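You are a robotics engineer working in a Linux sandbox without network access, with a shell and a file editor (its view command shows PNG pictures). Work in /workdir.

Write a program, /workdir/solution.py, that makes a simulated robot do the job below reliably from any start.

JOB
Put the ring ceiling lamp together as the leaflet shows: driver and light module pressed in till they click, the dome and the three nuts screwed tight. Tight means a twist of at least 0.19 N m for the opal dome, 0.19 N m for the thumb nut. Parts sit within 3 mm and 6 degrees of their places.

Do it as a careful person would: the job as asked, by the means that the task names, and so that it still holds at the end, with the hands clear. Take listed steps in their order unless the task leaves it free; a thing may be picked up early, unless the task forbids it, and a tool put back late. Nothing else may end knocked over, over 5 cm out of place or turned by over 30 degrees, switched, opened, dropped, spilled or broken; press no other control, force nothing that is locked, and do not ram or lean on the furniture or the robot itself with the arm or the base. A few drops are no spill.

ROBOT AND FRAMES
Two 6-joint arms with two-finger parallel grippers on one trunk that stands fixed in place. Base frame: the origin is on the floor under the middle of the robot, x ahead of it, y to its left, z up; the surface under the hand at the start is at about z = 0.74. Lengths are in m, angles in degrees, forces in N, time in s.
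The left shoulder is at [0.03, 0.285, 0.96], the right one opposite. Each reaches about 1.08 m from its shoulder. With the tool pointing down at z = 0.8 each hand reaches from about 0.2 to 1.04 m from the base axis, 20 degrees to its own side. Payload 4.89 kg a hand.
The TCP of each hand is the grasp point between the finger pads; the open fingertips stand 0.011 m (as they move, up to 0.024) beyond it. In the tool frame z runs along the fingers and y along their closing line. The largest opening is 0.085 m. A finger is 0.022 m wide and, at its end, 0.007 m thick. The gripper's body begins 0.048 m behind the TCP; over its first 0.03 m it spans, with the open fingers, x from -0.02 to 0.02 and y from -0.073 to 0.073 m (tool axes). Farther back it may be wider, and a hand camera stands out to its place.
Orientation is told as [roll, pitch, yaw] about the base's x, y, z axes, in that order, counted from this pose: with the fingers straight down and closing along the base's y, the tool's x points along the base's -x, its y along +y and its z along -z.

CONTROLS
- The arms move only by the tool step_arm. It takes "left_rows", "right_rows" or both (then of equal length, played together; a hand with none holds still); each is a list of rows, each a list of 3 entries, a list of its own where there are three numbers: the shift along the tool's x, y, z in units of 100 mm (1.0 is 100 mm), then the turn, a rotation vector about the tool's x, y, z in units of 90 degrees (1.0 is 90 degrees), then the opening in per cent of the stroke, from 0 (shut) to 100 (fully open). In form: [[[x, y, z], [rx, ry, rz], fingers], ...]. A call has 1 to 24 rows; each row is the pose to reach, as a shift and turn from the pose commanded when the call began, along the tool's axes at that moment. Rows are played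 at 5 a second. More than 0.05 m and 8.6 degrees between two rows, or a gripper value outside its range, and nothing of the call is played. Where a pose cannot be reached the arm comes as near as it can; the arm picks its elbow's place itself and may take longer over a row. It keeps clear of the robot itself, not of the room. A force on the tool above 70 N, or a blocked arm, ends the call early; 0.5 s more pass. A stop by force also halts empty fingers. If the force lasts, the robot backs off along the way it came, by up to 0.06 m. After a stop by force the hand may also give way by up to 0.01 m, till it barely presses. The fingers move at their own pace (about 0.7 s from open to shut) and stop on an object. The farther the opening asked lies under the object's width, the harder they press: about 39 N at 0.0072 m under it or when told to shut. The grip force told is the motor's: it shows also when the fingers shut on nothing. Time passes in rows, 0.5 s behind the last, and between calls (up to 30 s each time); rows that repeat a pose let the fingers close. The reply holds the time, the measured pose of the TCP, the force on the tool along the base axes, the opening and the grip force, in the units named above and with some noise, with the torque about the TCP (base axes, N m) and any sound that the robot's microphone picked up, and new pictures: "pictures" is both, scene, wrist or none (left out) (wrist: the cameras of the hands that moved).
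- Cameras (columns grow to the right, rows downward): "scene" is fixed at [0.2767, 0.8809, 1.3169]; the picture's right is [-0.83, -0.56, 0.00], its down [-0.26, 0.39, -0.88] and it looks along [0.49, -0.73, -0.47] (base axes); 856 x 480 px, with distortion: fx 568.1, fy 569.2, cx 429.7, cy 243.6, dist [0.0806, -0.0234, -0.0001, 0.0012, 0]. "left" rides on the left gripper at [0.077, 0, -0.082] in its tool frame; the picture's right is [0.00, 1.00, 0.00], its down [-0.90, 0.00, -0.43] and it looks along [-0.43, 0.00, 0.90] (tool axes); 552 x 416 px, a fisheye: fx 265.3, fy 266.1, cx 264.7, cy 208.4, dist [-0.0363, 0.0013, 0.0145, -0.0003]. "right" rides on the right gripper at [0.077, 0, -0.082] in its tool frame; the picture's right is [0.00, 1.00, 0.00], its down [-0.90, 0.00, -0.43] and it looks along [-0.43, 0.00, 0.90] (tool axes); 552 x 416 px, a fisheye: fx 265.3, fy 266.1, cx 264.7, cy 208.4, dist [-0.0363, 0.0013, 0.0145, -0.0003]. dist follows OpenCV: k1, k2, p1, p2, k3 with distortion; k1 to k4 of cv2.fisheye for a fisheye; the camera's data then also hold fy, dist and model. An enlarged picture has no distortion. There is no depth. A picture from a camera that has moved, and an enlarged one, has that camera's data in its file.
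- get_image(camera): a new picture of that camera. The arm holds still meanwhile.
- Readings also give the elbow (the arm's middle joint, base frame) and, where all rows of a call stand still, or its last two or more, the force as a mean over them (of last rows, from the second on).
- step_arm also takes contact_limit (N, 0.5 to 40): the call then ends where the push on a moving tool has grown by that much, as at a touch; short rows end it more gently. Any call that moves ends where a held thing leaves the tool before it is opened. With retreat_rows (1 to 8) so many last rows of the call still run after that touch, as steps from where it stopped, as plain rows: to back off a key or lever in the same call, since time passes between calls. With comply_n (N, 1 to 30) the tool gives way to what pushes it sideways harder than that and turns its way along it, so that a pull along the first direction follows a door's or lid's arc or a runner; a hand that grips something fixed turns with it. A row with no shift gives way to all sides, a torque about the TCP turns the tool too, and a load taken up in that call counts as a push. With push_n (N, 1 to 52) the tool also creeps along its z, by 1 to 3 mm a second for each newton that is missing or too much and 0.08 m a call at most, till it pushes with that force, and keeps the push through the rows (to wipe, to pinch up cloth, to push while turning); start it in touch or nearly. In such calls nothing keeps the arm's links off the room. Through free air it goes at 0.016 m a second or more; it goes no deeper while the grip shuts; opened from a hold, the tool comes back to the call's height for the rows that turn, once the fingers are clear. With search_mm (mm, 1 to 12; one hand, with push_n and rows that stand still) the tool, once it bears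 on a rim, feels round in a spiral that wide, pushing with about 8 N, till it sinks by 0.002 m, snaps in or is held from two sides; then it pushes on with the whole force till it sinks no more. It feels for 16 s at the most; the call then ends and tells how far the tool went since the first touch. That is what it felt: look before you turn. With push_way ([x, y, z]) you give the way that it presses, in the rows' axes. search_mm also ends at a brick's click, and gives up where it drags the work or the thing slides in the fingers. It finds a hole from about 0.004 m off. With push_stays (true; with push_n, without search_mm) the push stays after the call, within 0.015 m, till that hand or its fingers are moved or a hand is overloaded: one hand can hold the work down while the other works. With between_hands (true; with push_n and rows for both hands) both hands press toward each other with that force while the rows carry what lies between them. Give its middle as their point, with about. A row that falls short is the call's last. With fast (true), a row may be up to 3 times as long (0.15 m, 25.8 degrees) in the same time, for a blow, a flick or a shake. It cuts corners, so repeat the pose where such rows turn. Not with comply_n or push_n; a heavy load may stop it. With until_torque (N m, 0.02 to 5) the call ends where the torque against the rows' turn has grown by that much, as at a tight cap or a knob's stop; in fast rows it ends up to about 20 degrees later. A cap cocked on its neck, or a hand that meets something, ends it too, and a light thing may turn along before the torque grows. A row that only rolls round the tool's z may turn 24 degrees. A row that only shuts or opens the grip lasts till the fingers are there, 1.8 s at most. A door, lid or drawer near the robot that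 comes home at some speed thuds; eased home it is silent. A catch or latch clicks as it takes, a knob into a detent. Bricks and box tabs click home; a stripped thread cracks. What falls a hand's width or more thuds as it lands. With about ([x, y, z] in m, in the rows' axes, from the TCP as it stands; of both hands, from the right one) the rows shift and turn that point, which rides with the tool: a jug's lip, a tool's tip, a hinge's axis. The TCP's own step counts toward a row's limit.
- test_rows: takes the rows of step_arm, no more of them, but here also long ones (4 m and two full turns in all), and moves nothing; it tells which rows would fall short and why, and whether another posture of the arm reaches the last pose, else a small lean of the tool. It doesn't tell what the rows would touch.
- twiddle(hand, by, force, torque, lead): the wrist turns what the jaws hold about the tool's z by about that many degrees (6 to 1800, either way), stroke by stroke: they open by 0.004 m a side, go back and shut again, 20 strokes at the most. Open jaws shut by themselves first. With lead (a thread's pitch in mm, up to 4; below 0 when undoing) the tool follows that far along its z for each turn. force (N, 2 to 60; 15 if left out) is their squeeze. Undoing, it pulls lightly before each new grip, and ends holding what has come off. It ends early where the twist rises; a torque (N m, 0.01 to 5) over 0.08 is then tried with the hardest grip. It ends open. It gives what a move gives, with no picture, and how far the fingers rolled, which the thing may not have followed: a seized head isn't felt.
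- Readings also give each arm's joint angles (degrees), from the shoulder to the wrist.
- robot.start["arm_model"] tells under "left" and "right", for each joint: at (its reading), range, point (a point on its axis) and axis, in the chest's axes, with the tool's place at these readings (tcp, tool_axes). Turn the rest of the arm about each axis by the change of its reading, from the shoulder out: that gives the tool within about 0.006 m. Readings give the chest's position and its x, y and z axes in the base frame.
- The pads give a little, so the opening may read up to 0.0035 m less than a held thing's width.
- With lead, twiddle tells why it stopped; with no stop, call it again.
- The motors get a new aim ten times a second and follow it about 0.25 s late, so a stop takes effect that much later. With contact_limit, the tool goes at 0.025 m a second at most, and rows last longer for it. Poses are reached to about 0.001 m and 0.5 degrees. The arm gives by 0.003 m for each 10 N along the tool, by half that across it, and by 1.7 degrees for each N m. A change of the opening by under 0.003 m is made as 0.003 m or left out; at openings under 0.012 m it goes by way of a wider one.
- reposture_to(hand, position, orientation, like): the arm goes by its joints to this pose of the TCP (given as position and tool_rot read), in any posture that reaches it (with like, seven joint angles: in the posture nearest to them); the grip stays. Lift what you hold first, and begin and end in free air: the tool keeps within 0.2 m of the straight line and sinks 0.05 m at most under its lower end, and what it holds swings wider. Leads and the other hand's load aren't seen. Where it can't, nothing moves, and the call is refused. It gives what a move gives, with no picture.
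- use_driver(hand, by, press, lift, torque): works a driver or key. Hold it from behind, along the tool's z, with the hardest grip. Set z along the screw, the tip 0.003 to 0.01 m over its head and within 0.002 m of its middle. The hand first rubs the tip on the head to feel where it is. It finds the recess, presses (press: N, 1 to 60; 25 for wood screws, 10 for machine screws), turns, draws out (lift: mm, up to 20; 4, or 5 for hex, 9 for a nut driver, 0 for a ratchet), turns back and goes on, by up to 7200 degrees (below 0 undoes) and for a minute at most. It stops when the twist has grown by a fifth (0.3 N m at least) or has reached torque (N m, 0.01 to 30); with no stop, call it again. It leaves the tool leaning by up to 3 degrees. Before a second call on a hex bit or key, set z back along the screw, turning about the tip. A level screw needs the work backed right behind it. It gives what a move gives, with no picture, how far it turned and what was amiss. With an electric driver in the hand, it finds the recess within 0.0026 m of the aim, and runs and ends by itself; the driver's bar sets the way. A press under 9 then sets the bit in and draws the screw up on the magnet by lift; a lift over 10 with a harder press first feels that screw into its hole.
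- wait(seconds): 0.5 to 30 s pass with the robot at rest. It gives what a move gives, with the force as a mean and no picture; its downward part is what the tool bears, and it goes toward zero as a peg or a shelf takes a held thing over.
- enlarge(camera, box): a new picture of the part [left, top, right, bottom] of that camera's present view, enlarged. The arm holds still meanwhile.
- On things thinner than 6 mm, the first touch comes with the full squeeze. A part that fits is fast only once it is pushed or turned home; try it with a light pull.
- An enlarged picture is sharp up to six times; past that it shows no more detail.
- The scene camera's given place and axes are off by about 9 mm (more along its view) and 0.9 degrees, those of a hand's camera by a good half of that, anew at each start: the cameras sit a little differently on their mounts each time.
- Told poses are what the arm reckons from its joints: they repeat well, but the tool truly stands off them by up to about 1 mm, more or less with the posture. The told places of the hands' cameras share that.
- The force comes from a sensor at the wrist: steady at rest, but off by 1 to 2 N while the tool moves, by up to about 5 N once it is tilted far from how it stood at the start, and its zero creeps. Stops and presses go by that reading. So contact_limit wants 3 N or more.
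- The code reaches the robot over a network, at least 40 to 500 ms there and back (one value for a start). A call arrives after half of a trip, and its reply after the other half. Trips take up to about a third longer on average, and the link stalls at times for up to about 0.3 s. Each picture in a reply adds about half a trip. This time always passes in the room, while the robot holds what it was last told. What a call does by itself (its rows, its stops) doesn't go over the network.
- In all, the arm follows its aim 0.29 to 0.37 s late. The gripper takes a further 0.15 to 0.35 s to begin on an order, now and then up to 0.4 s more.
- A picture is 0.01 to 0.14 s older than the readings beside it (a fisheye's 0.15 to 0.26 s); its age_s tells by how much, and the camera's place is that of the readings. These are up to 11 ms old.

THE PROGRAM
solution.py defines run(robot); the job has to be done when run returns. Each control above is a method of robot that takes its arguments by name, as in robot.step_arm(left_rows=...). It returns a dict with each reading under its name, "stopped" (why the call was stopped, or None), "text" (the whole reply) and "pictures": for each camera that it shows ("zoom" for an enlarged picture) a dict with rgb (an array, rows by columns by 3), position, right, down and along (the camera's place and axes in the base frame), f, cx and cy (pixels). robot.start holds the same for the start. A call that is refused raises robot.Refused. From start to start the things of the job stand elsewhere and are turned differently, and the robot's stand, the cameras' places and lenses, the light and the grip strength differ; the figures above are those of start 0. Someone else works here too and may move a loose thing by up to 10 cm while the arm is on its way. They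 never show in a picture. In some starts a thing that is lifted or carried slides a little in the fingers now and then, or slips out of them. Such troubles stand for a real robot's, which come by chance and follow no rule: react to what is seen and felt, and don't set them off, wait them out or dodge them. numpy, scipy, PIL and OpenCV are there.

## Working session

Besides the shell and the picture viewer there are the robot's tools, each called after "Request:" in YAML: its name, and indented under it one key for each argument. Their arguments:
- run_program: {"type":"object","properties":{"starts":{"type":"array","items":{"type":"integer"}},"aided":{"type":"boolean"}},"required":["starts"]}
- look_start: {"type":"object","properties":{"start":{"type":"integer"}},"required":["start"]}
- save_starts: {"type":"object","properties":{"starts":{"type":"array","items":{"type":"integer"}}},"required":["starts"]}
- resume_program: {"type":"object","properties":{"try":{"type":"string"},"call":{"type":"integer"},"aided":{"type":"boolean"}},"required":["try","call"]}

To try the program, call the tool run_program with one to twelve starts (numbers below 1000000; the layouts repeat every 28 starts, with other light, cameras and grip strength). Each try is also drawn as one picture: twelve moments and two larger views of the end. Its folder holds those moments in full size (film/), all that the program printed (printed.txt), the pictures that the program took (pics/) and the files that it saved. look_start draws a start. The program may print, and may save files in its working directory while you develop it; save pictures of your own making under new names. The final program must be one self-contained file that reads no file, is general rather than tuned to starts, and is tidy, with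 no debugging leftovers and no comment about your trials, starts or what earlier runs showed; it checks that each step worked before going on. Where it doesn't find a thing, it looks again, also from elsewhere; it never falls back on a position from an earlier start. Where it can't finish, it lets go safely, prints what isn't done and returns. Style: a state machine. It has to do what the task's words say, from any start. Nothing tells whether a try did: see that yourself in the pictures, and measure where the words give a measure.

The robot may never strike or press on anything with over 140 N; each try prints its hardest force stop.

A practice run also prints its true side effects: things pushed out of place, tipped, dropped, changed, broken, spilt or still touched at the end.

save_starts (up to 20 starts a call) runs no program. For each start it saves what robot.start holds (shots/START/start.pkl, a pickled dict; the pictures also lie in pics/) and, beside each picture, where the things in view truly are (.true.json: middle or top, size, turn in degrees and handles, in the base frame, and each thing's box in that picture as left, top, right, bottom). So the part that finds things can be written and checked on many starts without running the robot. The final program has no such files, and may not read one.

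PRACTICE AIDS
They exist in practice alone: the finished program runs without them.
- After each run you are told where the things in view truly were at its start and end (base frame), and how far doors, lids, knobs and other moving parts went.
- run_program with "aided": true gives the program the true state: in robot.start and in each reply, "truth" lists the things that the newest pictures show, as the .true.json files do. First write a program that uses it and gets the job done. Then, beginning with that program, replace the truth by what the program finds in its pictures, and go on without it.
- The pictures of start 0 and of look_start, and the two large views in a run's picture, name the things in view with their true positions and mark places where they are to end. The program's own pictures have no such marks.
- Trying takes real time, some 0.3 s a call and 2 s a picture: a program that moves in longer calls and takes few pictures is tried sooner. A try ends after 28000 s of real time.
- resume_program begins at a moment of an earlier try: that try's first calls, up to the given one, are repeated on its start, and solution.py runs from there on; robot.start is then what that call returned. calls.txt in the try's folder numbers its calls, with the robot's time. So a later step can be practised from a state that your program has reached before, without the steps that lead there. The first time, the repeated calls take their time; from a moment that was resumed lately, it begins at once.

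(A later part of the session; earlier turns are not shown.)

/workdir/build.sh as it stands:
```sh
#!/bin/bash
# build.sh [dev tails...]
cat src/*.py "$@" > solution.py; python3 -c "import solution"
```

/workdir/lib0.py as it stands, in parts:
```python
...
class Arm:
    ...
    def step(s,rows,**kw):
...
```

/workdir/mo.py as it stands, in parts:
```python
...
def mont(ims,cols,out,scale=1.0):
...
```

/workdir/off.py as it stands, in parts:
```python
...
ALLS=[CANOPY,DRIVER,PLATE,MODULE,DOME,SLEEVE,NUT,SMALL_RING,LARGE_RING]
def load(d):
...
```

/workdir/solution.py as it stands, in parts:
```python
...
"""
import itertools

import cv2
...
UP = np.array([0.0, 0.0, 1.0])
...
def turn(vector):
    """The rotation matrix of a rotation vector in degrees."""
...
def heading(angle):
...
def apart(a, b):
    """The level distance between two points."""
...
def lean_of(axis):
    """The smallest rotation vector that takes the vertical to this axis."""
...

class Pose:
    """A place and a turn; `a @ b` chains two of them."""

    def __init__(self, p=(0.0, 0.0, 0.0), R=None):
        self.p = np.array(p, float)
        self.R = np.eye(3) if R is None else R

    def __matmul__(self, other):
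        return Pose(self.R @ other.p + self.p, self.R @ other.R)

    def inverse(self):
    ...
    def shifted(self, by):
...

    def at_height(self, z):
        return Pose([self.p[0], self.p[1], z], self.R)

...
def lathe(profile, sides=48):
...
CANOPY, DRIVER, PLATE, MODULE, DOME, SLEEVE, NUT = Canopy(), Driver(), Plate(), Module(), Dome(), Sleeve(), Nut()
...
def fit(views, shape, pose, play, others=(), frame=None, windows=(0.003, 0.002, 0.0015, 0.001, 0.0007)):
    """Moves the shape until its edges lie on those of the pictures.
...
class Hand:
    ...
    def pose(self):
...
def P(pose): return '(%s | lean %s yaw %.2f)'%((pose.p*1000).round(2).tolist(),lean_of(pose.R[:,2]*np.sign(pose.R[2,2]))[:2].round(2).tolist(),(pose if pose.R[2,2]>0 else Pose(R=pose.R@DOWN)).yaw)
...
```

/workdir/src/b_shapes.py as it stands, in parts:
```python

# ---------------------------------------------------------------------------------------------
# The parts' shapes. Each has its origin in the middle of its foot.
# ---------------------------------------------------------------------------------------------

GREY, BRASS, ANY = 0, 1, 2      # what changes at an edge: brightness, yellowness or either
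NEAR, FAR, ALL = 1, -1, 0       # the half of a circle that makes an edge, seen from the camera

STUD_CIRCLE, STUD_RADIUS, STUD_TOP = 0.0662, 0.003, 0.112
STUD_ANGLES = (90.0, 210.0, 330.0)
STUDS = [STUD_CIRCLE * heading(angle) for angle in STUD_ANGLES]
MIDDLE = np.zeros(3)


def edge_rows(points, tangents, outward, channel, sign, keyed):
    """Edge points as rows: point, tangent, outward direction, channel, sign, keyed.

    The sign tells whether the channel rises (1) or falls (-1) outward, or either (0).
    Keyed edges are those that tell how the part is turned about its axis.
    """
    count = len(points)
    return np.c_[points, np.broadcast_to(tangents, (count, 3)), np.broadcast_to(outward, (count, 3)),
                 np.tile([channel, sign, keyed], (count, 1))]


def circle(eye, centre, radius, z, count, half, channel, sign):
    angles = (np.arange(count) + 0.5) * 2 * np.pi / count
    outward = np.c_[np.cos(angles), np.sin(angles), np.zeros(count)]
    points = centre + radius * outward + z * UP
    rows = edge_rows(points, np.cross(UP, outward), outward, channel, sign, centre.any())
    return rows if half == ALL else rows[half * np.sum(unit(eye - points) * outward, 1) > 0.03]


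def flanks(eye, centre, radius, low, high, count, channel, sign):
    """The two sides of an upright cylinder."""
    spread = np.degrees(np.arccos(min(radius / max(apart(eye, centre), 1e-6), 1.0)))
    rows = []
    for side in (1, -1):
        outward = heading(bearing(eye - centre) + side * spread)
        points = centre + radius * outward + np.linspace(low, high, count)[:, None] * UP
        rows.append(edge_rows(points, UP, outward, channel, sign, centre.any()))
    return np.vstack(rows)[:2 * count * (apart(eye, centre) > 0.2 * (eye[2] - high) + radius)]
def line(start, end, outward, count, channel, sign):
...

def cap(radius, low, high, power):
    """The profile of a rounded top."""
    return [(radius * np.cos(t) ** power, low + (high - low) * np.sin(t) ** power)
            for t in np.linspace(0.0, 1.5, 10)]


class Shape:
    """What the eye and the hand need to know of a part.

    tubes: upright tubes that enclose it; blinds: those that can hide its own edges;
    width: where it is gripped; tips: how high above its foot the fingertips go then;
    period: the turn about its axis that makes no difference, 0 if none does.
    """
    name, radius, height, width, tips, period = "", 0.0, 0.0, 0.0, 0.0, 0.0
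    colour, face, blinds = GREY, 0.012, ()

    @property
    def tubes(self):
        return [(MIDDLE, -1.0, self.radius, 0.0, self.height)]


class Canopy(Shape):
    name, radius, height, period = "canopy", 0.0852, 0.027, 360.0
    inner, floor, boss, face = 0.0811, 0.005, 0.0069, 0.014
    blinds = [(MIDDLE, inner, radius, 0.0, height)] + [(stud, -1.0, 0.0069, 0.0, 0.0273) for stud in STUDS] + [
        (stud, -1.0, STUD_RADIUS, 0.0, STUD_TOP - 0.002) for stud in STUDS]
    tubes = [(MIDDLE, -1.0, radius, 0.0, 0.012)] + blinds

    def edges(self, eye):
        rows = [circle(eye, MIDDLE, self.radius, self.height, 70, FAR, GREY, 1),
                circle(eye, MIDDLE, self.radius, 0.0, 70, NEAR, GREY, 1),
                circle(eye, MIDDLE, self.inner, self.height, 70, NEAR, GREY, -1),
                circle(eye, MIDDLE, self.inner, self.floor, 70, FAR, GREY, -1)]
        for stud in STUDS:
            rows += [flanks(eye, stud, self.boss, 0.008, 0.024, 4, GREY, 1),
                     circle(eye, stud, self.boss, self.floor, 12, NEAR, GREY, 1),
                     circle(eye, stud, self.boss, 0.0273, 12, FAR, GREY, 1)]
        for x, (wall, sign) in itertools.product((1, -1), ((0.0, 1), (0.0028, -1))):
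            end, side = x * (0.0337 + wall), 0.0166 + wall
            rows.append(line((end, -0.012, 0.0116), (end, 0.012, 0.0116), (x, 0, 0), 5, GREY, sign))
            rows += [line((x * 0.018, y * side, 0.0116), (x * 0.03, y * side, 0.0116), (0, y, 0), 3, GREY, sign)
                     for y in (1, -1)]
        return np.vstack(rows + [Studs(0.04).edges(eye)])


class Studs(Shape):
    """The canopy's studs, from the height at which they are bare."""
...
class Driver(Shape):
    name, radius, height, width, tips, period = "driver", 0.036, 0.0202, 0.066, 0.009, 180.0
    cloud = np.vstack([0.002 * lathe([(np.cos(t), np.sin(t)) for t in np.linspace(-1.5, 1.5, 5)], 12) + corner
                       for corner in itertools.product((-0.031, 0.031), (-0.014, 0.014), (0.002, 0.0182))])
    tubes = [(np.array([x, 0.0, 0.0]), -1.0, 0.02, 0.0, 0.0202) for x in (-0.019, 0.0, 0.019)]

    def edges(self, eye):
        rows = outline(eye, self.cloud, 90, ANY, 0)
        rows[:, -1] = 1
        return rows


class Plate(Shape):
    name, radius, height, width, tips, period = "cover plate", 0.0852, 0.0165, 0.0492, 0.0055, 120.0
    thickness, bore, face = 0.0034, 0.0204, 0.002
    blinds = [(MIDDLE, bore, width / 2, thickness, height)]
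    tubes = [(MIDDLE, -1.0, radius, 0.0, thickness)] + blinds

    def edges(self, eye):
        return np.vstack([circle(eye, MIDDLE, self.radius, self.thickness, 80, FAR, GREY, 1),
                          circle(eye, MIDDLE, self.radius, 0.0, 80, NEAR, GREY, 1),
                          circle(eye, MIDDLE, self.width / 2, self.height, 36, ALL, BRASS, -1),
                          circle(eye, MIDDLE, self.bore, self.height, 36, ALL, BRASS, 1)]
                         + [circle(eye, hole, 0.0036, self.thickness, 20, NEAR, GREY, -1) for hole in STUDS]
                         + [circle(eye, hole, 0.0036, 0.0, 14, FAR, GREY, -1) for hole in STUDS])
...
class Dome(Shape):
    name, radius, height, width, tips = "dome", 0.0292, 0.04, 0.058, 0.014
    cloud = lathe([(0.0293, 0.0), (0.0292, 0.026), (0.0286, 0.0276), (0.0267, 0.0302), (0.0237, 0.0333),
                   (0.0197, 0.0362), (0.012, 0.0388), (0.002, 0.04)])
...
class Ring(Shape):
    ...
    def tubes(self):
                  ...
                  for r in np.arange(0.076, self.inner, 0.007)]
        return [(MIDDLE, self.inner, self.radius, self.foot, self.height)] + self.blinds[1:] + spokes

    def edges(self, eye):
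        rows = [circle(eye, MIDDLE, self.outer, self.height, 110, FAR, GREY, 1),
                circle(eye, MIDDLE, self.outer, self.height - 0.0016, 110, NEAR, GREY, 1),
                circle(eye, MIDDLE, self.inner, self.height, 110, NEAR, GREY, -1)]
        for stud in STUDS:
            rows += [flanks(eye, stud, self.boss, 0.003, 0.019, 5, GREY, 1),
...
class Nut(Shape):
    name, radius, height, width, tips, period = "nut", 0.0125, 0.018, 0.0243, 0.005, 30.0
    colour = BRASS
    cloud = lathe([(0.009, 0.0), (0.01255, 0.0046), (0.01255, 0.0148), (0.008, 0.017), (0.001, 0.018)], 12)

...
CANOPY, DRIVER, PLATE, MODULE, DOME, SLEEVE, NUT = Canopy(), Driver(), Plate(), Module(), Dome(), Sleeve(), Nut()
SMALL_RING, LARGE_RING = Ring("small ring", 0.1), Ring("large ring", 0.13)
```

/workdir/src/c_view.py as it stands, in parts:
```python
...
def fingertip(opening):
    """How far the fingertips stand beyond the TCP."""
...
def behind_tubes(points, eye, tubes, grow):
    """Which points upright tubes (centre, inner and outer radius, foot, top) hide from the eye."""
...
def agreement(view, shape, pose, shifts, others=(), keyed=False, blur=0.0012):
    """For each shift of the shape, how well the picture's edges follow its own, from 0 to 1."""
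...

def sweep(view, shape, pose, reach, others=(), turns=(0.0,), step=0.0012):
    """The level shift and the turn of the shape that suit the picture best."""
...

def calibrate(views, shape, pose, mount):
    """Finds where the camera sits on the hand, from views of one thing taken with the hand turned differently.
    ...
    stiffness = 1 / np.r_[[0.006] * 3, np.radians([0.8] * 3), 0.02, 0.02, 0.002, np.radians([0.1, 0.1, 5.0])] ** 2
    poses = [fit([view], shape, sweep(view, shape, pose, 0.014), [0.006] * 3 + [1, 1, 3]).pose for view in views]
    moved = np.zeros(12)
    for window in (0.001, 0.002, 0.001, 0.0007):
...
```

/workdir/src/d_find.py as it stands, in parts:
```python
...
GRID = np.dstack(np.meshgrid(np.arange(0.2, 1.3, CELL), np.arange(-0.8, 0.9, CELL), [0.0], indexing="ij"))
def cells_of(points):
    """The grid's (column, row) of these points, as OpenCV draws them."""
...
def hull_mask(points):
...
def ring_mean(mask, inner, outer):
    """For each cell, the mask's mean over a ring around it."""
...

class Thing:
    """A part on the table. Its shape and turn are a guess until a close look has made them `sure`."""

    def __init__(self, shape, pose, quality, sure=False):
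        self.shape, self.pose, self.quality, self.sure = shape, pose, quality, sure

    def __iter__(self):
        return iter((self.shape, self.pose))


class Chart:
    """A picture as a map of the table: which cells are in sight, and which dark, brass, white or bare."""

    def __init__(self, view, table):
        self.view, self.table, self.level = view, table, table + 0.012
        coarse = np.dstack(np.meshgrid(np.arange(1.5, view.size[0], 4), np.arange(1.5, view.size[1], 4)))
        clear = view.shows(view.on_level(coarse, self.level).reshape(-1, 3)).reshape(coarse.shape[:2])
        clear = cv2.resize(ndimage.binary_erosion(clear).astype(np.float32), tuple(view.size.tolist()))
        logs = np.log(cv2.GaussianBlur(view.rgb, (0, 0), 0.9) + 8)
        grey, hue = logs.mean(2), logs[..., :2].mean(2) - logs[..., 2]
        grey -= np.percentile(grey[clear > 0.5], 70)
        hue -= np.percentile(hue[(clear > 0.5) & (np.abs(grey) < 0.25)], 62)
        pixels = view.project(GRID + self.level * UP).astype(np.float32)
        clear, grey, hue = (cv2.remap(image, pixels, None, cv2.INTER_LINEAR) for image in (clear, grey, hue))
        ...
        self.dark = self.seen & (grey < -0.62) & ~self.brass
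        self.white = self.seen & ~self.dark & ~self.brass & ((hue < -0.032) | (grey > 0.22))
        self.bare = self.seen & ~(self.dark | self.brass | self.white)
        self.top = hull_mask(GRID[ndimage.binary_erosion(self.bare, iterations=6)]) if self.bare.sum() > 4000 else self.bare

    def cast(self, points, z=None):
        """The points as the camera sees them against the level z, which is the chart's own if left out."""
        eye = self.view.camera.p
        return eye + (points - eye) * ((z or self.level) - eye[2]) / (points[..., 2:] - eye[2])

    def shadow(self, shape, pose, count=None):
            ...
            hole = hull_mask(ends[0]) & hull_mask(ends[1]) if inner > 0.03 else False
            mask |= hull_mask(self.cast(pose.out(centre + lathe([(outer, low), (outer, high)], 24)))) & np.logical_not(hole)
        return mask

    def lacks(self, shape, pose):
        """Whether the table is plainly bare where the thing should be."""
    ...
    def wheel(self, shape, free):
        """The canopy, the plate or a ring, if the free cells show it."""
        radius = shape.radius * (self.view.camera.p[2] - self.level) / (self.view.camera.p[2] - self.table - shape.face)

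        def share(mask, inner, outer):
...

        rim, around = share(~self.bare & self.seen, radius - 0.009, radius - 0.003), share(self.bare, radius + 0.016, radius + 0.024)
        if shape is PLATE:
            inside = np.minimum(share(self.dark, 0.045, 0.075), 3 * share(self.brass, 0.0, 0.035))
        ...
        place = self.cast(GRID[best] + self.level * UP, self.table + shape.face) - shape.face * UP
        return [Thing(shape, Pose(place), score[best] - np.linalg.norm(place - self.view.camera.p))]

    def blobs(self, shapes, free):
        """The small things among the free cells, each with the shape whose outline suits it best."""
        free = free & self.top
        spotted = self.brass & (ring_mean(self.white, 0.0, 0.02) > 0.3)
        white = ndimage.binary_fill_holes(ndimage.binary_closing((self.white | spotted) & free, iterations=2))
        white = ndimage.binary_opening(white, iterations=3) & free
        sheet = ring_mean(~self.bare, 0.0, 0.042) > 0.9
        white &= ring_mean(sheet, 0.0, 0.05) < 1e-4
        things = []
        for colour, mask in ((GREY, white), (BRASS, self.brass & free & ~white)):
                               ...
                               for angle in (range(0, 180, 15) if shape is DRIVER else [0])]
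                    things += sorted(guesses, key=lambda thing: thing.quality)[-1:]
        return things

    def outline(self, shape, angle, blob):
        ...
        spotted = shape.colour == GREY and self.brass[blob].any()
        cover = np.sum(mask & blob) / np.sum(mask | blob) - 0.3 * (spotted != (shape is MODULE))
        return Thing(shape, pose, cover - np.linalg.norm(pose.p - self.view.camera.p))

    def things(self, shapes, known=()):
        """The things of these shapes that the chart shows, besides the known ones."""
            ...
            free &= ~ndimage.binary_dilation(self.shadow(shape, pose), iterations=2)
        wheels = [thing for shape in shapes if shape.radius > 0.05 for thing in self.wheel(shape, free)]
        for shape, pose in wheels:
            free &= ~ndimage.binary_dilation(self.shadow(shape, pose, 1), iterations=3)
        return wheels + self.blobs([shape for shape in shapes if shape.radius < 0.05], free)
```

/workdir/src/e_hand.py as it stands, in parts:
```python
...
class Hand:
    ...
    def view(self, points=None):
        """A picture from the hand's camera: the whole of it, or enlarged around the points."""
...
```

View /workdir/v/m.png

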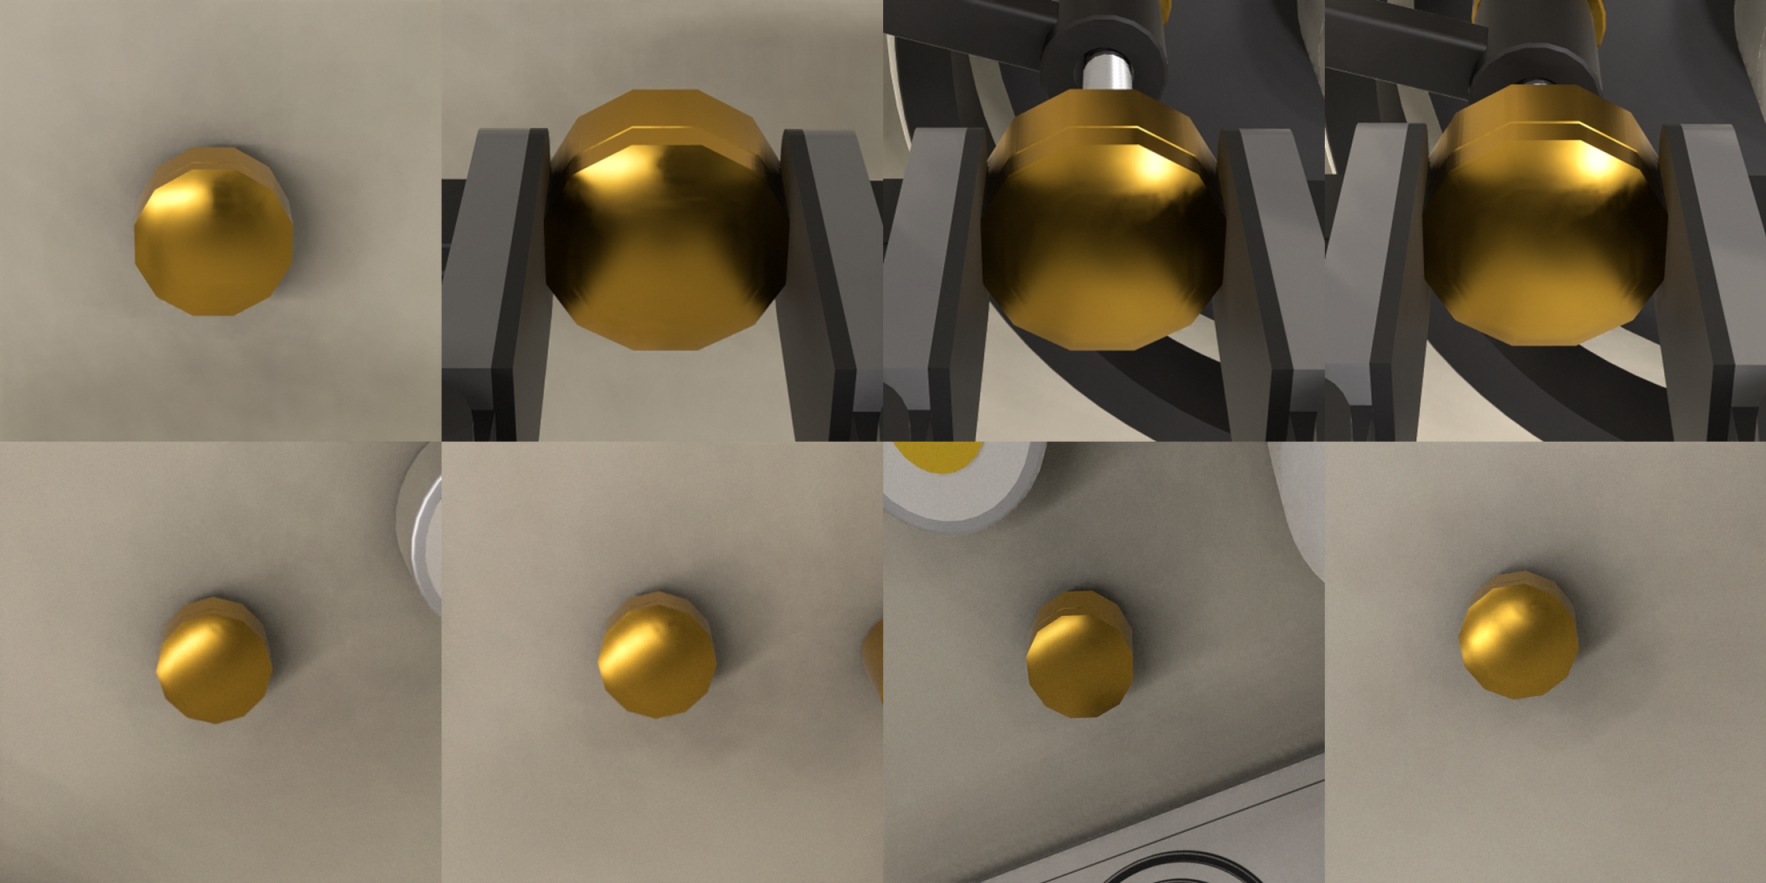

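```bash
cd /workdir && grep -n -A12 "table nut" runs/011_*/printed.txt | cut -c1-230 | head -16; cat > t2.py <<'E'
from off import *
import solution as S
from scipy.optimize import minimize
L=[l for l in pickle.load(open(glob.glob('runs/011_*/log.pkl')[0],'rb')) if l[-1] and l[-1][0][0]=='nut']
V=[(load(dict(rgb=l[1],focal=l[2],centre=l[3],fisheye=l[4],tool=(l[5],l[6]),camera=(l[7],l[8]),opening=l[9])),Pose(l[10][0][1],l[10][0][2])) for l in L]
for v,p in V: print(P(v.tool.inverse()@p), P(p))
for R1 in (.01255,.01275):
 for top in (.0148,.014,.0132):
  for low in (.0046,.004,.0052):
    NUT.cloud=lathe([(0.009,0),(R1,low),(R1,top),(0.008,0.017),(0.001,0.018)],12)
    out=[]
    for k,(v,p) in enumerate(V):
        if k==0: f=fit([v],NUT,p,[.002,.002,.004,.02,.02,3]); out.append((round((f.pose.p[2]-.7406)*1000,1),round(f.share,2)))
        else:
            h=v.tool.inverse()@p; h=Pose(h.p,turn(lean_of(h.R[:,2]*-1)*-1)@h.R)
            f=fit([v],NUT,v.tool@h,[.002,.002,.004,.02,.02,3],frame=v.tool.R); out.append((((v.tool.inverse()@f.pose).p*1000).round(1).tolist(),round(f.share,2)))
    print(R1,top,low,str(out).replace('np.float64',''))
E
python3 t2.py
```

```text
19:9 table nut ([606.82, 339.87, 740.87] | lean [-0.0, 0.0] yaw 164.03) share 0.99 n 72 sd [0.09, 0.05, 0.19, 0.05, 0.05, 1.08]
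20-at t=555 ([606.9, 340.1, 770.4] | lean [-0.3, 0.21] yaw -1.00) F [0.0, -0.3, -0.4] T [0.05, 0.02, -0.01] w 42.8 g 0.1 
21-shut t=557 ([607.0, 340.0, 770.4] | lean [-0.3, 0.21] yaw -1.00) F [0.1, -0.8, -0.4] T [0.09, 0.02, -0.01] w 24.9 g 42.8 
22-lifted t=560 ([607.2, 340.0, 810.5] | lean [-0.3, 0.21] yaw -1.00) F [0.1, 0.0, -1.4] T [0.0, 0.03, -0.02] w 24.9 g 42.5 
23-10 hand nut ([606.38, 340.07, 782.44] | lean [-0.26, -1.12] yaw 164.15) share 0.93 n 45 sd [0.35, 0.19, 0.34, 1.24, 1.14, 1.07]
24-   held change [ 0.67  0.21 -1.46] [ 0.19 -1.07 -0.07]
25-11 hand nut ([743.48, 145.64, 865.66] | lean [-0.27, -0.52] yaw -86.38) share 0.98 n 45 sd [0.33, 0.18, 0.33, 1.23, 1.1, 1.05]
26-   held change [ 0.17  0.01 -0.29] [-0.02 -0.04  0.09]
27-12 hand nut ([742.73, 145.26, 856.78] | lean [-0.14, 0.22] yaw -86.35) share 1.00 n 45 sd [0.33, 0.18, 0.32, 1.22, 1.09, 1.05]
28-   held change [ 0.02 -0.01 -0.03] [ 0.03 -0.04  0.01]
29-    stopped in row 8 (left hand): the force on the tool changed by as much as was asked; the commanded pose now lies on the row's line, as far along as the tool got
30-  low 0: left 7.9 t=572 ([742.5, 147.1, 878.3] | lean [-1.3, -0.23] yaw 108.60) F [0.4, 0.3, -0.2] T [-0.01, 0.08, 0.01] w 24.9 g 42.7 
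31-STATE ([0.6767877435176674, 0.1412983637353382, 0.7406154206588457], -86.37187842450693, [0.7425246447547285, 0.14701746301904797, 0.8703635430387575])
([-1.07, -1.96, 110.72] | lean [0.38, -0.07] yaw -164.61) ([606.82, 339.87, 740.87] | lean [-0.0, 0.0] yaw 164.03)
([0.75, 0.23, 28.06] | lean [-0.11, -1.27] yaw -165.10) ([606.38, 340.07, 782.44] | lean [-0.26, -1.12] yaw 164.15)
([0.92, 0.24, 27.78] | lean [-0.13, -1.31] yaw -165.01) ([743.48, 145.64, 865.66] | lean [-0.27, -0.52] yaw -86.38)
([0.94, 0.23, 27.75] | lean [-0.1, -1.35] yaw -165.00) ([742.73, 145.26, 856.78] | lean [-0.14, 0.22] yaw -86.35)
0.01255 0.0148 0.0046 [((1.7), (0.99)), ([1.2, 0.2, 27.6], (0.93)), ([1.3, 0.2, 27.5], (0.98)), ([1.3, 0.2, 27.5], (1.0))]
0.01255 0.0148 0.004 [((0.9), (0.99)), ([0.5, 0.2, 28.5], (0.95)), ([0.5, 0.2, 28.3], (0.98)), ([0.6, 0.2, 28.3], (1.0))]
0.01255 0.0148 0.0052 [((2.4), (0.99)), ([2.0, 0.2, 26.7], (0.93)), ([2.1, 0.2, 26.6], (0.98)), ([2.1, 0.2, 26.6], (0.98))]
0.01255 0.014 0.0046 [((3.5), (0.97)), ([2.3, 0.2, 25.7], (0.93)), ([2.3, 0.2, 25.5], (0.98)), ([2.4, 0.2, 25.5], (0.98))]
0.01255 0.014 0.004 [((2.7), (0.99)), ([1.5, 0.2, 26.5], (0.93)), ([1.6, 0.2, 26.4], (0.98)), ([1.6, 0.2, 26.4], (1.0))]
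0.01255 0.014 0.0052 [((4.2), (0.99)), ([3.1, 0.2, 24.7], (0.93)), ([3.1, 0.1, 24.6], (0.98)), ([3.2, 0.1, 24.6], (0.98))]
0.01255 0.0132 0.0046 [((5.3), (0.97)), ([3.4, 0.1, 23.6], (0.93)), ([3.4, 0.1, 23.5], (0.98)), ([3.4, 0.1, 23.5], (0.98))]
0.01255 0.0132 0.004 [((4.5), (0.97)), ([2.5, 0.2, 24.6], (0.93)), ([2.6, 0.2, 24.4], (0.98)), ([2.6, 0.2, 24.4], (0.98))]
0.01255 0.0132 0.0052 [((6.0), (0.97)), ([4.2, 0.1, 22.6], (0.93)), ([4.3, 0.1, 22.5], (0.96)), ([4.3, 0.1, 22.5], (0.98))]
0.01275 0.0148 0.0046 [((-0.9), (0.99)), ([0.3, 0.2, 28.9], (0.95)), ([0.4, 0.2, 28.8], (0.98)), ([0.4, 0.2, 28.8], (1.0))]
0.01275 0.0148 0.004 [((-1.7), (0.99)), ([-0.5, 0.3, 29.8], (0.95)), ([-0.4, 0.3, 29.6], (0.98)), ([-0.4, 0.3, 29.6], (1.0))]
0.01275 0.0148 0.0052 [((-0.1), (0.97)), ([1.1, 0.2, 28.0], (0.93)), ([1.2, 0.2, 27.9], (0.98)), ([1.2, 0.2, 27.9], (0.98))]
0.01275 0.014 0.0046 [((0.9), (0.97)), ([1.4, 0.2, 26.9], (0.93)), ([1.4, 0.2, 26.8], (0.98)), ([1.5, 0.2, 26.8], (0.98))]
0.01275 0.014 0.004 [((0.1), (0.99)), ([0.6, 0.2, 27.8], (0.95)), ([0.6, 0.2, 27.7], (0.98)), ([0.7, 0.2, 27.7], (0.98))]
0.01275 0.014 0.0052 [((1.7), (0.97)), ([2.2, 0.2, 26.0], (0.93)), ([2.3, 0.2, 25.9], (0.98)), ([2.3, 0.2, 25.8], (0.98))]
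0.01275 0.0132 0.0046 [((2.8), (0.97)), ([2.5, 0.2, 24.9], (0.93)), ([2.5, 0.2, 24.8], (0.98)), ([2.6, 0.1, 24.7], (0.98))]
0.01275 0.0132 0.004 [((2.0), (0.99)), ([1.6, 0.2, 25.8], (0.93)), ([1.7, 0.2, 25.7], (0.98)), ([1.7, 0.2, 25.7], (0.98))]
0.01275 0.0132 0.0052 [((3.6), (0.96)), ([3.4, 0.1, 23.8], (0.89)), ([3.4, 0.1, 23.8], (0.96)), ([3.4, 0.1, 23.7], (0.96))]
```

```bash
cd /workdir && python3 - <<'E'
import json,numpy as np,itertools,pickle,cv2
from mo import mont
R={'lamp canopy':.085,'cover plate':.085,'small light ring':.1,'large light ring':.13,'spacer sleeve':.009,'lamp driver':.03,'light module':.02,'opal dome':.029,'thumb nut':.0125}
for s in range(14):
    T=json.load(open('shots/%d/pics/000_scene.true.json'%s))['things']
    g=sorted((np.hypot(*np.subtract(a['centre'][:2],b['centre'][:2]))-R[a['name']]-R[b['name']],a['name'],b['name']) for a,b in itertools.combinations(T,2))
    print(s,[(int(x*1000),a.split()[-1],b.split()[-1]) for x,a,b in g[:3]],[(t['name'],t['tilt']) for t in T if t['tilt']])
T,V=pickle.load(open('runs/015_start5/views.pkl','rb'))
mont([V[1][1]['rgb'][:,:,::-1],cv2.imread('shots/5/pics/000_scene.png')],2,'v/m.png',1)
E
```

```text
0 [(32, 'module', 'nut'), (32, 'sleeve', 'nut'), (42, 'canopy', 'module')] []
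1 [(31, 'dome', 'nut'), (32, 'canopy', 'module'), (36, 'sleeve', 'sleeve')] []
2 [(29, 'canopy', 'nut'), (32, 'canopy', 'plate'), (33, 'canopy', 'nut')] []
3 [(25, 'module', 'nut'), (34, 'dome', 'nut'), (45, 'canopy', 'sleeve')] []
4 [(28, 'plate', 'sleeve'), (35, 'sleeve', 'driver'), (35, 'module', 'nut')] []
5 [(-18, 'plate', 'ring'), (23, 'canopy', 'driver'), (29, 'sleeve', 'module')] []
6 [(27, 'canopy', 'module'), (27, 'nut', 'nut'), (32, 'driver', 'module')] []
7 [(23, 'module', 'nut'), (31, 'sleeve', 'sleeve'), (39, 'dome', 'nut')] []
8 [(36, 'sleeve', 'nut'), (47, 'sleeve', 'sleeve'), (50, 'driver', 'nut')] []
9 [(31, 'canopy', 'sleeve'), (41, 'canopy', 'sleeve'), (43, 'canopy', 'nut')] []
10 [(27, 'sleeve', 'nut'), (47, 'canopy', 'sleeve'), (50, 'sleeve', 'driver')] []
11 [(30, 'driver', 'nut'), (31, 'module', 'nut'), (38, 'canopy', 'nut')] []
12 [(40, 'canopy', 'nut'), (40, 'canopy', 'sleeve'), (52, 'plate', 'nut')] []
13 [(30, 'sleeve', 'sleeve'), (32, 'dome', 'nut'), (36, 'canopy', 'sleeve')] []
```

View /workdir/v/m.png

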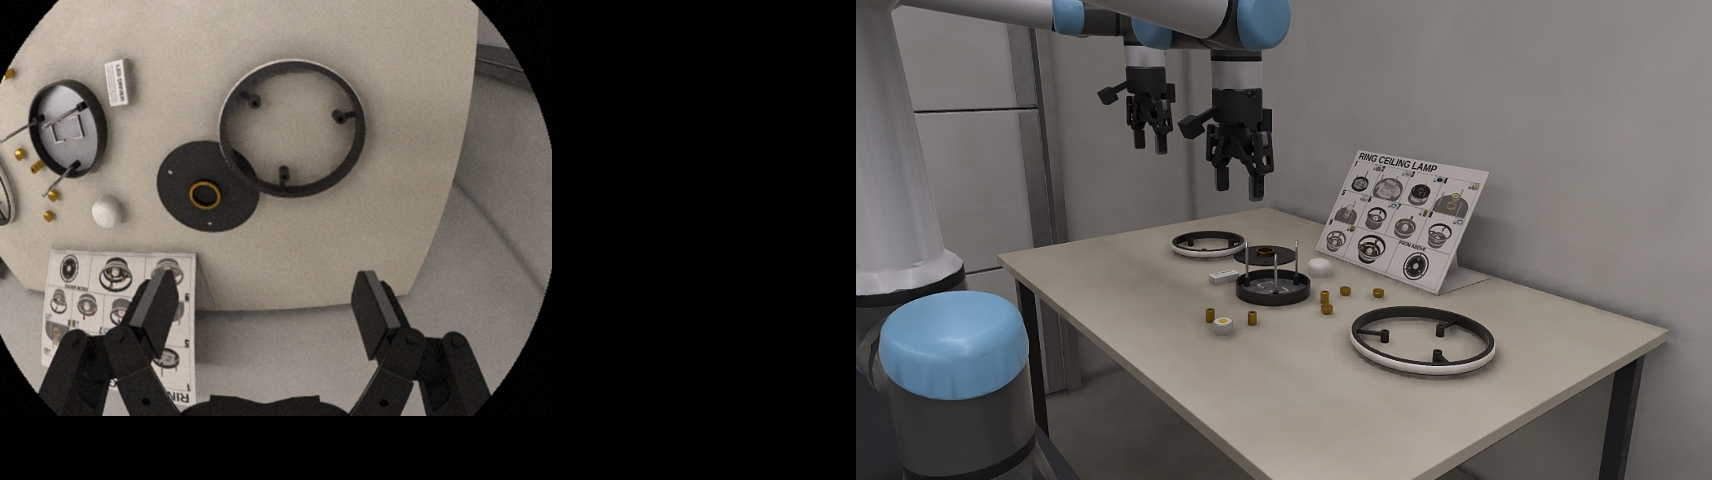

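```bash
cd /workdir
python3 - <<'E'
import re
s=open('src/a_head.py').read()
s=s.replace("import itertools\n","import collections\nimport enum\nimport itertools\n")
s=s.replace('''class Pose:
''','''def lattice(reach, step, axes=np.eye(3)[:2]):
    """Shifts that cover a square spanned by two axes."""
    line_up = np.arange(-reach, reach + step / 2, step)
    return np.array(list(itertools.product(line_up, line_up))) @ axes


class Pose:
''')
s=s.replace('''    def at_height(self, z):''','''    def turned(self, vector, about=None):
        """The pose turned by a rotation vector about a point, its own origin if left out."""
        about = self.p if about is None else about
        return Pose(about + turn(vector) @ (self.p - about), turn(vector) @ self.R)

    def at_height(self, z):''')
open('src/a_head.py','w').write(s)

s=open('src/b_shapes.py').read()
s=s[:s.index('def cap(')]+s[s.index('class Shape:'):]
s=s.replace('''    width: where it is gripped; tips: how high above its foot the fingertips go then;
    period: the turn about its axis that makes no difference, 0 if none does.
    """
    name, radius, height, width, tips, period = "", 0.0, 0.0, 0.0, 0.0, 0.0
    colour, face, blinds = GREY, 0.012, ()

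    @property
    def tubes(self):
        return [(MIDDLE, -1.0, self.radius, 0.0, self.height)]
''','''    width: where it is gripped; tips: how high above its foot the fingertips go then;
    slack: how much wider the fingers open to let go of it in the lamp;
    period: the least turn about its axis after which it looks the same, 0 if it is round;
    face: the height at which most of it shows from above.
    """
    name, radius, height, width, tips, period = "", 0.0, 0.0, 0.0, 0.0, 0.0
    colour, face, slack, blinds = GREY, 0.012, 0.011, ()

    @property
    def wheel(self):
        """Whether it is one of the large round parts."""
        return self.radius > 0.05

    @property
    def tubes(self):
        return [(MIDDLE, -1.0, self.radius, 0.0, self.height)]

    def grips(self, final):
        """The ways to take it: the place, the hand's yaw and the width. Only `final` ones fit into the lamp."""
        return [(MIDDLE, yaw, self.width) for yaw in range(0, 360, 15)]

    def bounds(self, margin):
        return lathe([(self.radius + margin, 0.0), (self.radius + margin, self.height)], 12)
''')
s=s.replace('''    name, radius, height, period = "canopy", 0.0852, 0.027, 360.0
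    inner, floor, boss, face = 0.0811, 0.005, 0.0069, 0.014
    blinds = [(MIDDLE, inner, radius, 0.0, height)] +''','''    name, radius, height, period = "canopy", 0.0852, STUD_TOP, 360.0
    inner, floor, wall, boss, face = 0.0811, 0.005, 0.027, 0.0069, 0.014
    blinds = [(MIDDLE, inner, radius, 0.0, wall)] +''')
s=s.replace('''self.radius, self.height, 70, FAR, GREY, 1)''','''self.radius, self.wall, 70, FAR, GREY, 1)''').replace('''self.inner, self.height, 70, NEAR''','''self.inner, self.wall, 70, NEAR''')
s=s.replace('''    tubes = [(np.array([x, 0.0, 0.0]), -1.0, 0.02, 0.0, 0.0202) for x in (-0.019, 0.0, 0.019)]
''','''    tubes = [(np.array([x, 0.0, 0.0]), -1.0, 0.02, 0.0, 0.0202) for x in (-0.019, 0.0, 0.019)]

    def grips(self, final):
        return [(MIDDLE, yaw, self.width if yaw % 180 else 0.032) for yaw in range(90, 361, 180 if final else 90)]
''')
s=s.replace('''    tubes = [(MIDDLE, -1.0, radius, 0.0, thickness)] + blinds
''','''    tubes = [(MIDDLE, -1.0, radius, 0.0, thickness)] + blinds

    def grips(self, final):
        return [(MIDDLE, yaw, self.width) for yaw in WINDOWS] if final else super().grips(final)
''')
s=s.replace('''MIDDLE = np.zeros(3)
''','''WINDOWS = range(30, 360, 60)    # the hand's yaws at which its knuckles pass between the studs
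MIDDLE = np.zeros(3)
''')
s=s.replace('''    name, radius, height, width, tips = "dome", 0.0292, 0.04, 0.058, 0.014
''','''    name, radius, height, width, tips, slack = "dome", 0.0292, 0.04, 0.058, 0.016, 0.006
''')
s=s.replace('''        return [(MIDDLE, self.inner, self.radius, self.foot, self.height)] + self.blinds[1:] + spokes
''','''        return [(MIDDLE, self.inner, self.radius, self.foot, self.height)] + self.blinds[1:] + spokes

    def grips(self, final):
        angles = [stud + 60 + aside for stud in STUD_ANGLES for aside in (-24, 0, 24)]
        return [((self.radius - 0.0054) * heading(angle), angle + side, self.width)
                for angle in angles for side in (90, -90)]
''')
s=s.replace('''"nut", 0.0125, 0.018, 0.0243, 0.005, 30.0''','''"nut", 0.0125, 0.018, 0.025, 0.005, 30.0''')
s=s.replace("(0.01255, 0.0046), (0.01255, 0.0148)","(0.0126, 0.0038), (0.0126, 0.0148)")
s=s.rstrip('\n')+'''


# ---------------------------------------------------------------------------------------------
# The leaflet's steps
# ---------------------------------------------------------------------------------------------

class Step:
    """A part's seat in the canopy's frame, and how it gets there.

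    mouth, rest, seat: the heights of its foot where something begins to guide it, where it stops
    by itself and where it is home; thread: how far it is screwed in;
    yaws: how the hand may stand there, for a part whose own turn makes no difference.
    """

    def __init__(self, shape, mouth, rest, seat, at=MIDDLE, thread=0.0, yaws=()):
        self.shape, self.mouth, self.rest, self.thread, self.yaws = shape, mouth, rest, thread, yaws
        self.seat = Pose(at + seat * UP)
        self.clicks = rest > seat and not thread


STEPS = [Step(DRIVER, 0.0117, 0.0072, 0.0052),
         Step(PLATE, STUD_TOP, 0.0277, 0.0277),
         Step(MODULE, 0.0442, 0.0377, 0.0317, yaws=WINDOWS),
         Step(DOME, 0.0442, 0.038, 0.034, thread=540.0, yaws=WINDOWS),
         Step(SMALL_RING, STUD_TOP, 0.0316, 0.0316),
         *[Step(SLEEVE, STUD_TOP, 0.054, 0.054, stud, yaws=(angle, angle + 180))
           for stud, angle in zip(STUDS, STUD_ANGLES)],
         Step(LARGE_RING, STUD_TOP, 0.08, 0.08),
         *[Step(NUT, STUD_TOP, 0.108, 0.102, stud, 2160.0, range(0, 360, 15)) for stud in STUDS]]


class Lamp(Shape):
    """The canopy with the parts of these steps on it."""
    name, height, period = "lamp", STUD_TOP, 360.0

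    def __init__(self, steps):
        self.parts = [(CANOPY, MIDDLE)] + [(step.shape, step.seat.p) for step in steps]
        self.radius = max(shape.radius for shape, _ in self.parts)
        tops = [at[2] + (shape.boss_top if isinstance(shape, Ring) else shape.height)
                for shape, at in self.parts if shape in (SMALL_RING, SLEEVE, LARGE_RING)]
        capped = [at for shape, at in self.parts if shape is NUT]
        self.studs = Studs(max(tops + [0.035]), [stud for stud in STUDS if all(apart(stud, at) for at in capped)])

    def tubes_of(self, parts):
        return [(centre + at * [1, 1, 0], inner, outer, low + at[2], high + at[2])
                for shape, at in parts for centre, inner, outer, low, high in shape.tubes]

    @property
    def tubes(self):
        return self.tubes_of(self.parts)

    def edges(self, eye):
        rows = []
        for index, (shape, at) in enumerate(self.parts):
            own = shape.edges(eye - at)
            own = own[~behind_tubes(own[:, :3], eye - at, shape.blinds, -0.0004)]
            own[:, :3] += at
            others = self.tubes_of(self.parts[:index] + self.parts[index + 1:])
            rows.append(own[~behind_tubes(own[:, :3], eye, others, 0.0004)])
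        return np.vstack(rows)
'''
open('src/b_shapes.py','w').write(s)

s=open('src/c_view.py').read()
a=s.index('def sweep('); b=s.index('def calibrate(')
s=s[:a]+'''def sweep(view, shape, poses, shifts, others=(), blur=0.0012):
    """Of all the poses, each shifted in all these ways, the one that suits the picture best."""
    scores = np.array([agreement(view, shape, pose, shifts, others, blur=blur) for pose in poses])
    pose, shift = np.unravel_index(scores.argmax(), scores.shape)
    return poses[pose].shifted(shifts[shift])


def best_turn(view, shape, pose, others=()):
    """The shape turned about its axis so that its keyed edges suit the picture best."""
    def best_of(poses, blur):
        return max(poses, key=lambda turned: agreement(view, shape, turned, np.zeros((1, 3)), others, True, blur)[0])

    pose = best_of([pose.turned(angle * UP) for angle in np.arange(0.0, shape.period, 2.0)], 0.0015)
    return best_of([pose.turned(angle * UP) for angle in np.arange(-2.0, 2.1, 0.5)], 0.001)


def spot(view, shape, pose, reach, others=(), turned=True, rise=0.0003):
    """The fit of a shape that stands within `reach` of the pose, maybe `turned` in any way about its axis."""
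    if shape.wheel:
        if reach > 0.02:
            pose, reach = sweep(view, shape, [pose], lattice(reach, 0.003), others, 0.003), 0.006
        pose = sweep(view, shape, [pose], lattice(reach, 0.0012), others)
        pose = best_turn(view, shape, pose, others) if turned else pose
    else:
        angles = np.arange(0.0, max(shape.period * turned, 1.0), 7.5)
        pose = sweep(view, shape, [pose.turned(angle * UP) for angle in angles], lattice(reach, 0.0012), others)
    return fit([view], shape, pose, [0.003, 0.003, rise, 300 * rise, 300 * rise, 3.0], others)


def spot_held(view, shape, held):
    """The fit of a gripped part, which may have slid between the pads or tipped about their line."""
    tool = view.tool
    play, windows = [0.002, 0.001, 0.002, 1.0, 1.5, 1.5], (0.003, 0.002, 0.0015, 0.001, 0.0007)
    if shape.wheel:
        play, windows = [0.002, 0.002, 0.006, 3.0, 3.0, 1.5], (0.005, 0.004) + windows
    fits = [fit([view], shape, tool @ held, play, frame=tool.R, windows=windows)]
    if fits[0].share < 0.7:
        pads = tool.out([0.0, 0.0, fingertip(view.opening) - 0.005])
        angles = np.arange(-21.0, 22.0, 1.5 if shape.wheel else 3.0)
        poses = [(tool @ held).turned(angle * tool.R[:, 1], pads) for angle in angles]
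        pose = sweep(view, shape, poses, lattice(0.012, 0.0012, tool.R.T[::2]))
        fits.append(fit([view], shape, pose, play, frame=tool.R, windows=windows))
    return max(fits, key=lambda found: found.share)


'''+s[b:]
s=s.replace('''    poses = [fit([view], shape, sweep(view, shape, pose, 0.014), [0.006] * 3 + [1, 1, 3]).pose for view in views]
''','''    poses = [sweep(view, shape, [pose], lattice(0.016, 0.0012)) for view in views]
    poses = [fit([view], shape, seen, [0.006] * 3 + [1, 1, 3]).pose for view, seen in zip(views, poses)]
''')
open('src/c_view.py','w').write(s)
E
cat > t2.py <<'E'
from off import *
R=collections.defaultdict(list)
orig=Chart.outline
for s in (0,2,4,5,7,11):
  T,V=pickle.load(open('runs/015_start%d/views.pkl'%s,'rb'))
  for n,(tag,d) in enumerate(V):
    if tag=='zoom': continue
    v=load(d); ch=Chart(v,.74); rec=[]
    def outline(self,shape,angle,blob):
        t=orig(self,shape,angle,blob); mask=hull_mask(self.cast(t.pose.out(shape.cloud)))
        rec.append((GRID[blob].mean(0),shape,np.sum(mask&blob)/blob.sum(),np.sum(mask&blob)/np.sum(mask|blob))); return t
    Chart.outline=outline; ch.things(ALLS)
    B=collections.defaultdict(dict)
    for m,sh,ins,iou in rec:
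        k=tuple(m.round(4))
        if iou+ins>sum(B[k].get(sh.name,(0,0))): B[k][sh.name]=(ins,iou)
    for k,b in B.items():
        dd,t=min(((apart(t['centre'],k),t['name']) for t in T))
        R[t if dd<.03 else 'none'].append(b)
for k,bs in R.items():
    print(k,len(bs))
    for name in ('driver','dome','light module','sleeve','nut'):
        a=np.array([b[name] for b in bs if name in b])
        if len(a): print('   ',name,len(a),'inside',np.percentile(a[:,0],[5,50,95]).round(2),'iou',np.percentile(a[:,1],[5,50,95]).round(2))
E
./build.sh dev/common.py && python3 t2.py
```

```text
lamp driver 29
    driver 29 inside [0.98 1.   1.  ] iou [0.35 0.75 0.83]
    dome 29 inside [0.89 0.98 1.  ] iou [0.23 0.53 0.6 ]
    light module 29 inside [0.6  0.69 1.  ] iou [0.44 0.57 0.68]
thumb nut 104
    sleeve 104 inside [0.88 0.93 1.  ] iou [0.56 0.72 0.86]
    nut 104 inside [1. 1. 1.] iou [0.59 0.77 0.84]
spacer sleeve 73
    sleeve 73 inside [1. 1. 1.] iou [0.56 0.69 0.78]
    nut 73 inside [0.9 1.  1. ] iou [0.44 0.58 0.68]
light module 30
    driver 29 inside [0.94 1.   1.  ] iou [0.38 0.47 0.53]
    dome 29 inside [1. 1. 1.] iou [0.26 0.35 0.46]
    light module 29 inside [0.99 1.   1.  ] iou [0.51 0.72 0.95]
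    sleeve 1 inside [1. 1. 1.] iou [0.18 0.18 0.18]
    nut 1 inside [1. 1. 1.] iou [0.17 0.17 0.17]
opal dome 28
    driver 28 inside [0.8  0.89 0.99] iou [0.38 0.68 0.73]
    dome 28 inside [0.99 1.   1.  ] iou [0.29 0.63 0.71]
    light module 28 inside [0.69 0.78 0.91] iou [0.49 0.74 0.84]
none 27
    driver 25 inside [0.65 0.98 1.  ] iou [0.2  0.63 0.73]
    dome 25 inside [0.85 1.   1.  ] iou [0.12 0.5  0.8 ]
    light module 25 inside [0.49 0.83 1.  ] iou [0.25 0.57 0.76]
    sleeve 2 inside [1. 1. 1.] iou [0.22 0.23 0.24]
    nut 2 inside [1. 1. 1.] iou [0.24 0.26 0.27]
```

```bash
cd /workdir && python3 - <<'E'
s=open('src/d_find.py').read()
a=s.index('class Thing:'); b=s.index('class Chart:')
s=s[:a]+'''class Thing:
    """A part on the table. Its shape and turn are a guess until a close look has made them `sure`."""

    def __init__(self, shape, pose, quality, sure=False):
        self.shape, self.pose, self.quality, self.sure = shape, pose, quality, sure
        self.failed_looks = 0

    def __iter__(self):
        return iter((self.shape, self.pose))

    def may_be(self, shape):
        if self.sure or self.shape.wheel or shape.wheel:
            return self.shape is shape
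        return self.shape.colour == shape.colour

    def is_at(self, other):
        """Whether this sighting and the other are of the same thing."""
        if self.shape.wheel or other.shape.wheel:
            return self.shape is other.shape
        return self.shape.colour == other.shape.colour and apart(self.pose.p, other.pose.p) < 0.015 + self.shape.radius


'''+s[b:]
s=s.replace('''        self.white = self.seen & ~self.dark & ~self.brass & ((hue < -0.032) | (grey > 0.22))
        self.bare = self.seen & ~(self.dark | self.brass | self.white)
        self.top = hull_mask(GRID[ndimage.binary_erosion(self.bare, iterations=6)]) if self.bare.sum() > 4000 else self.bare
''','''        plain = self.seen & ~self.dark & ~self.brass & (hue > -0.032)
        grey -= ring_mean(grey * plain, 0.0, 0.06) / np.maximum(ring_mean(plain, 0.0, 0.06), 0.05)
        self.bare = plain & (grey < 0.17)
        self.white = self.seen & ~(self.dark | self.brass | self.bare)
        wide = ndimage.binary_erosion(self.bare, iterations=6)
        self.top = hull_mask(GRID[wide]) if wide.any() else wide
''')
s=s.replace('''            mask |= hull_mask(self.cast(pose.out(centre + lathe([(outer, low), (outer, high)], 24)))) & np.logical_not(hole)
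''','''            body = hull_mask(self.cast(pose.out(centre + lathe([(outer, low), (outer, high)], 24))))
            mask |= body & np.logical_not(hole)
''')
a=s.index('    def lacks('); b=s.index('    def wheel(')
s=s[:a]+'''    def lacks(self, thing):
        """Whether the table is plainly bare where the thing should be."""
        radius = thing.shape.radius - 0.006 if thing.shape.wheel else 0.004
        cells = cells_of(self.cast(thing.pose.out(lathe([(radius, thing.shape.face)], 24))))
        filled = ndimage.binary_dilation(~self.bare, iterations=3 if thing.sure else 7)
        return np.mean(ndimage.map_coordinates(~filled, cells.T[::-1], order=0)) > 0.4

'''+s[b:]
s=s.replace('''        rim, around = share(~self.bare & self.seen, radius - 0.009, radius - 0.003), share(self.bare, radius + 0.016, radius + 0.024)
''','''        rim = share(~self.bare & self.seen, radius - 0.009, radius - 0.003)
        around = share(self.bare, radius + 0.016, radius + 0.024)
''')
s=s.replace('''        radius = shape.radius * (self.view.camera.p[2] - self.level) / (self.view.camera.p[2] - self.table - shape.face)
''','''        eye = self.view.camera.p
        radius = shape.radius * (eye[2] - self.level) / (eye[2] - self.table - shape.face)
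''').replace("np.linalg.norm(place - self.view.camera.p))]","np.linalg.norm(place - eye))]")
s=s.replace('''        sheet = ring_mean(~self.bare, 0.0, 0.042) > 0.9
        white &= ring_mean(sheet, 0.0, 0.05) < 1e-4
''','''        sheet = ring_mean(ring_mean(~self.bare & free_before, 0.0, 0.042) > 0.9, 0.0, 0.05) > 1e-4
        white &= ~sheet
''').replace('''        free = free & self.top
        spotted''','''        sheet = ring_mean(ring_mean(~self.bare, 0.0, 0.042) > 0.9, 0.0, 0.05) > 1e-4
        free = free & self.top
        spotted''').replace('''        white = ndimage.binary_opening(white, iterations=3) & free
        sheet = ring_mean(ring_mean(~self.bare & free_before, 0.0, 0.042) > 0.9, 0.0, 0.05) > 1e-4
        white &= ~sheet
''','''        white = ndimage.binary_opening(white, iterations=3) & free
        joined = ndimage.binary_dilation(white & sheet, iterations=2)
        white &= ~sheet
''')
s=s.replace('''                    things += sorted(guesses, key=lambda thing: thing.quality)[-1:]
''','''                    for thing in sorted(guesses, key=lambda guess: guess.quality)[-1:]:
                        thing.quality -= 0.5 * joined[blob].any()
                        things.append(thing)
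''')
s=s.replace('''        cover = np.sum(mask & blob) / np.sum(mask | blob) - 0.3 * (spotted != (shape is MODULE))
        return Thing(shape, pose, cover - np.linalg.norm(pose.p - self.view.camera.p))
''','''        cover = np.sum(mask & blob) / np.sum(mask | blob) - 2.5 * np.sum(blob & ~mask) / np.sum(blob)
        cover -= 0.3 * (spotted != (shape is MODULE))
        return Thing(shape, pose, cover - np.linalg.norm(pose.p - self.view.camera.p))
''')
s=s.replace("if shape.radius > 0.05 for thing","if shape.wheel for thing").replace("if shape.radius < 0.05], free)","if not shape.wheel], free)")
open('src/d_find.py','w').write(s)
E
./build.sh dev/common.py && python3 t.py 0 4 7
```

```text
{'lamp canopy': (6, 8, np.float64(1.42)), 'cover plate': (6, 9, np.float64(1.39)), 'small light ring': (6, 10, np.float64(1.4)), 'large light ring': (6, 14, np.float64(1.26)), 'spacer sleeve': (18, 10, np.float64(0.15)), 'lamp driver': (6, 10, np.float64(0.27)), 'light module': (6, 9, np.float64(0.23)), 'thumb nut': (17, 9, np.float64(0.19)), 'opal dome': (5, 11, np.float64(0.17))}
0/2 none>driver q-0.61; 0/2 none>driver q-0.85; 0/2 none>dome q-0.46; 0/3 none>driver q-0.62; 0 opal dome>driver q-0.45; 0 thumb nut>sleeve q0.29; 2/1 none>driver q-0.36; 2/1 none>dome q-0.51; 2/2 none>dome q-0.45; 4/1 none>driver q-1.03; 4/2 none>driver q-0.36; 4/3 none>dome q-0.73; 5/0 none>driver q-0.57; 5/2 none>dome q-0.42; 5/3 none>driver q-0.70; 7/1 none>driver q-0.66; 7/2 none>dome q-0.46; 11/0 none>driver q-0.63; 11/1 none>driver q-0.43; 11/2 none>driver q-0.54
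```

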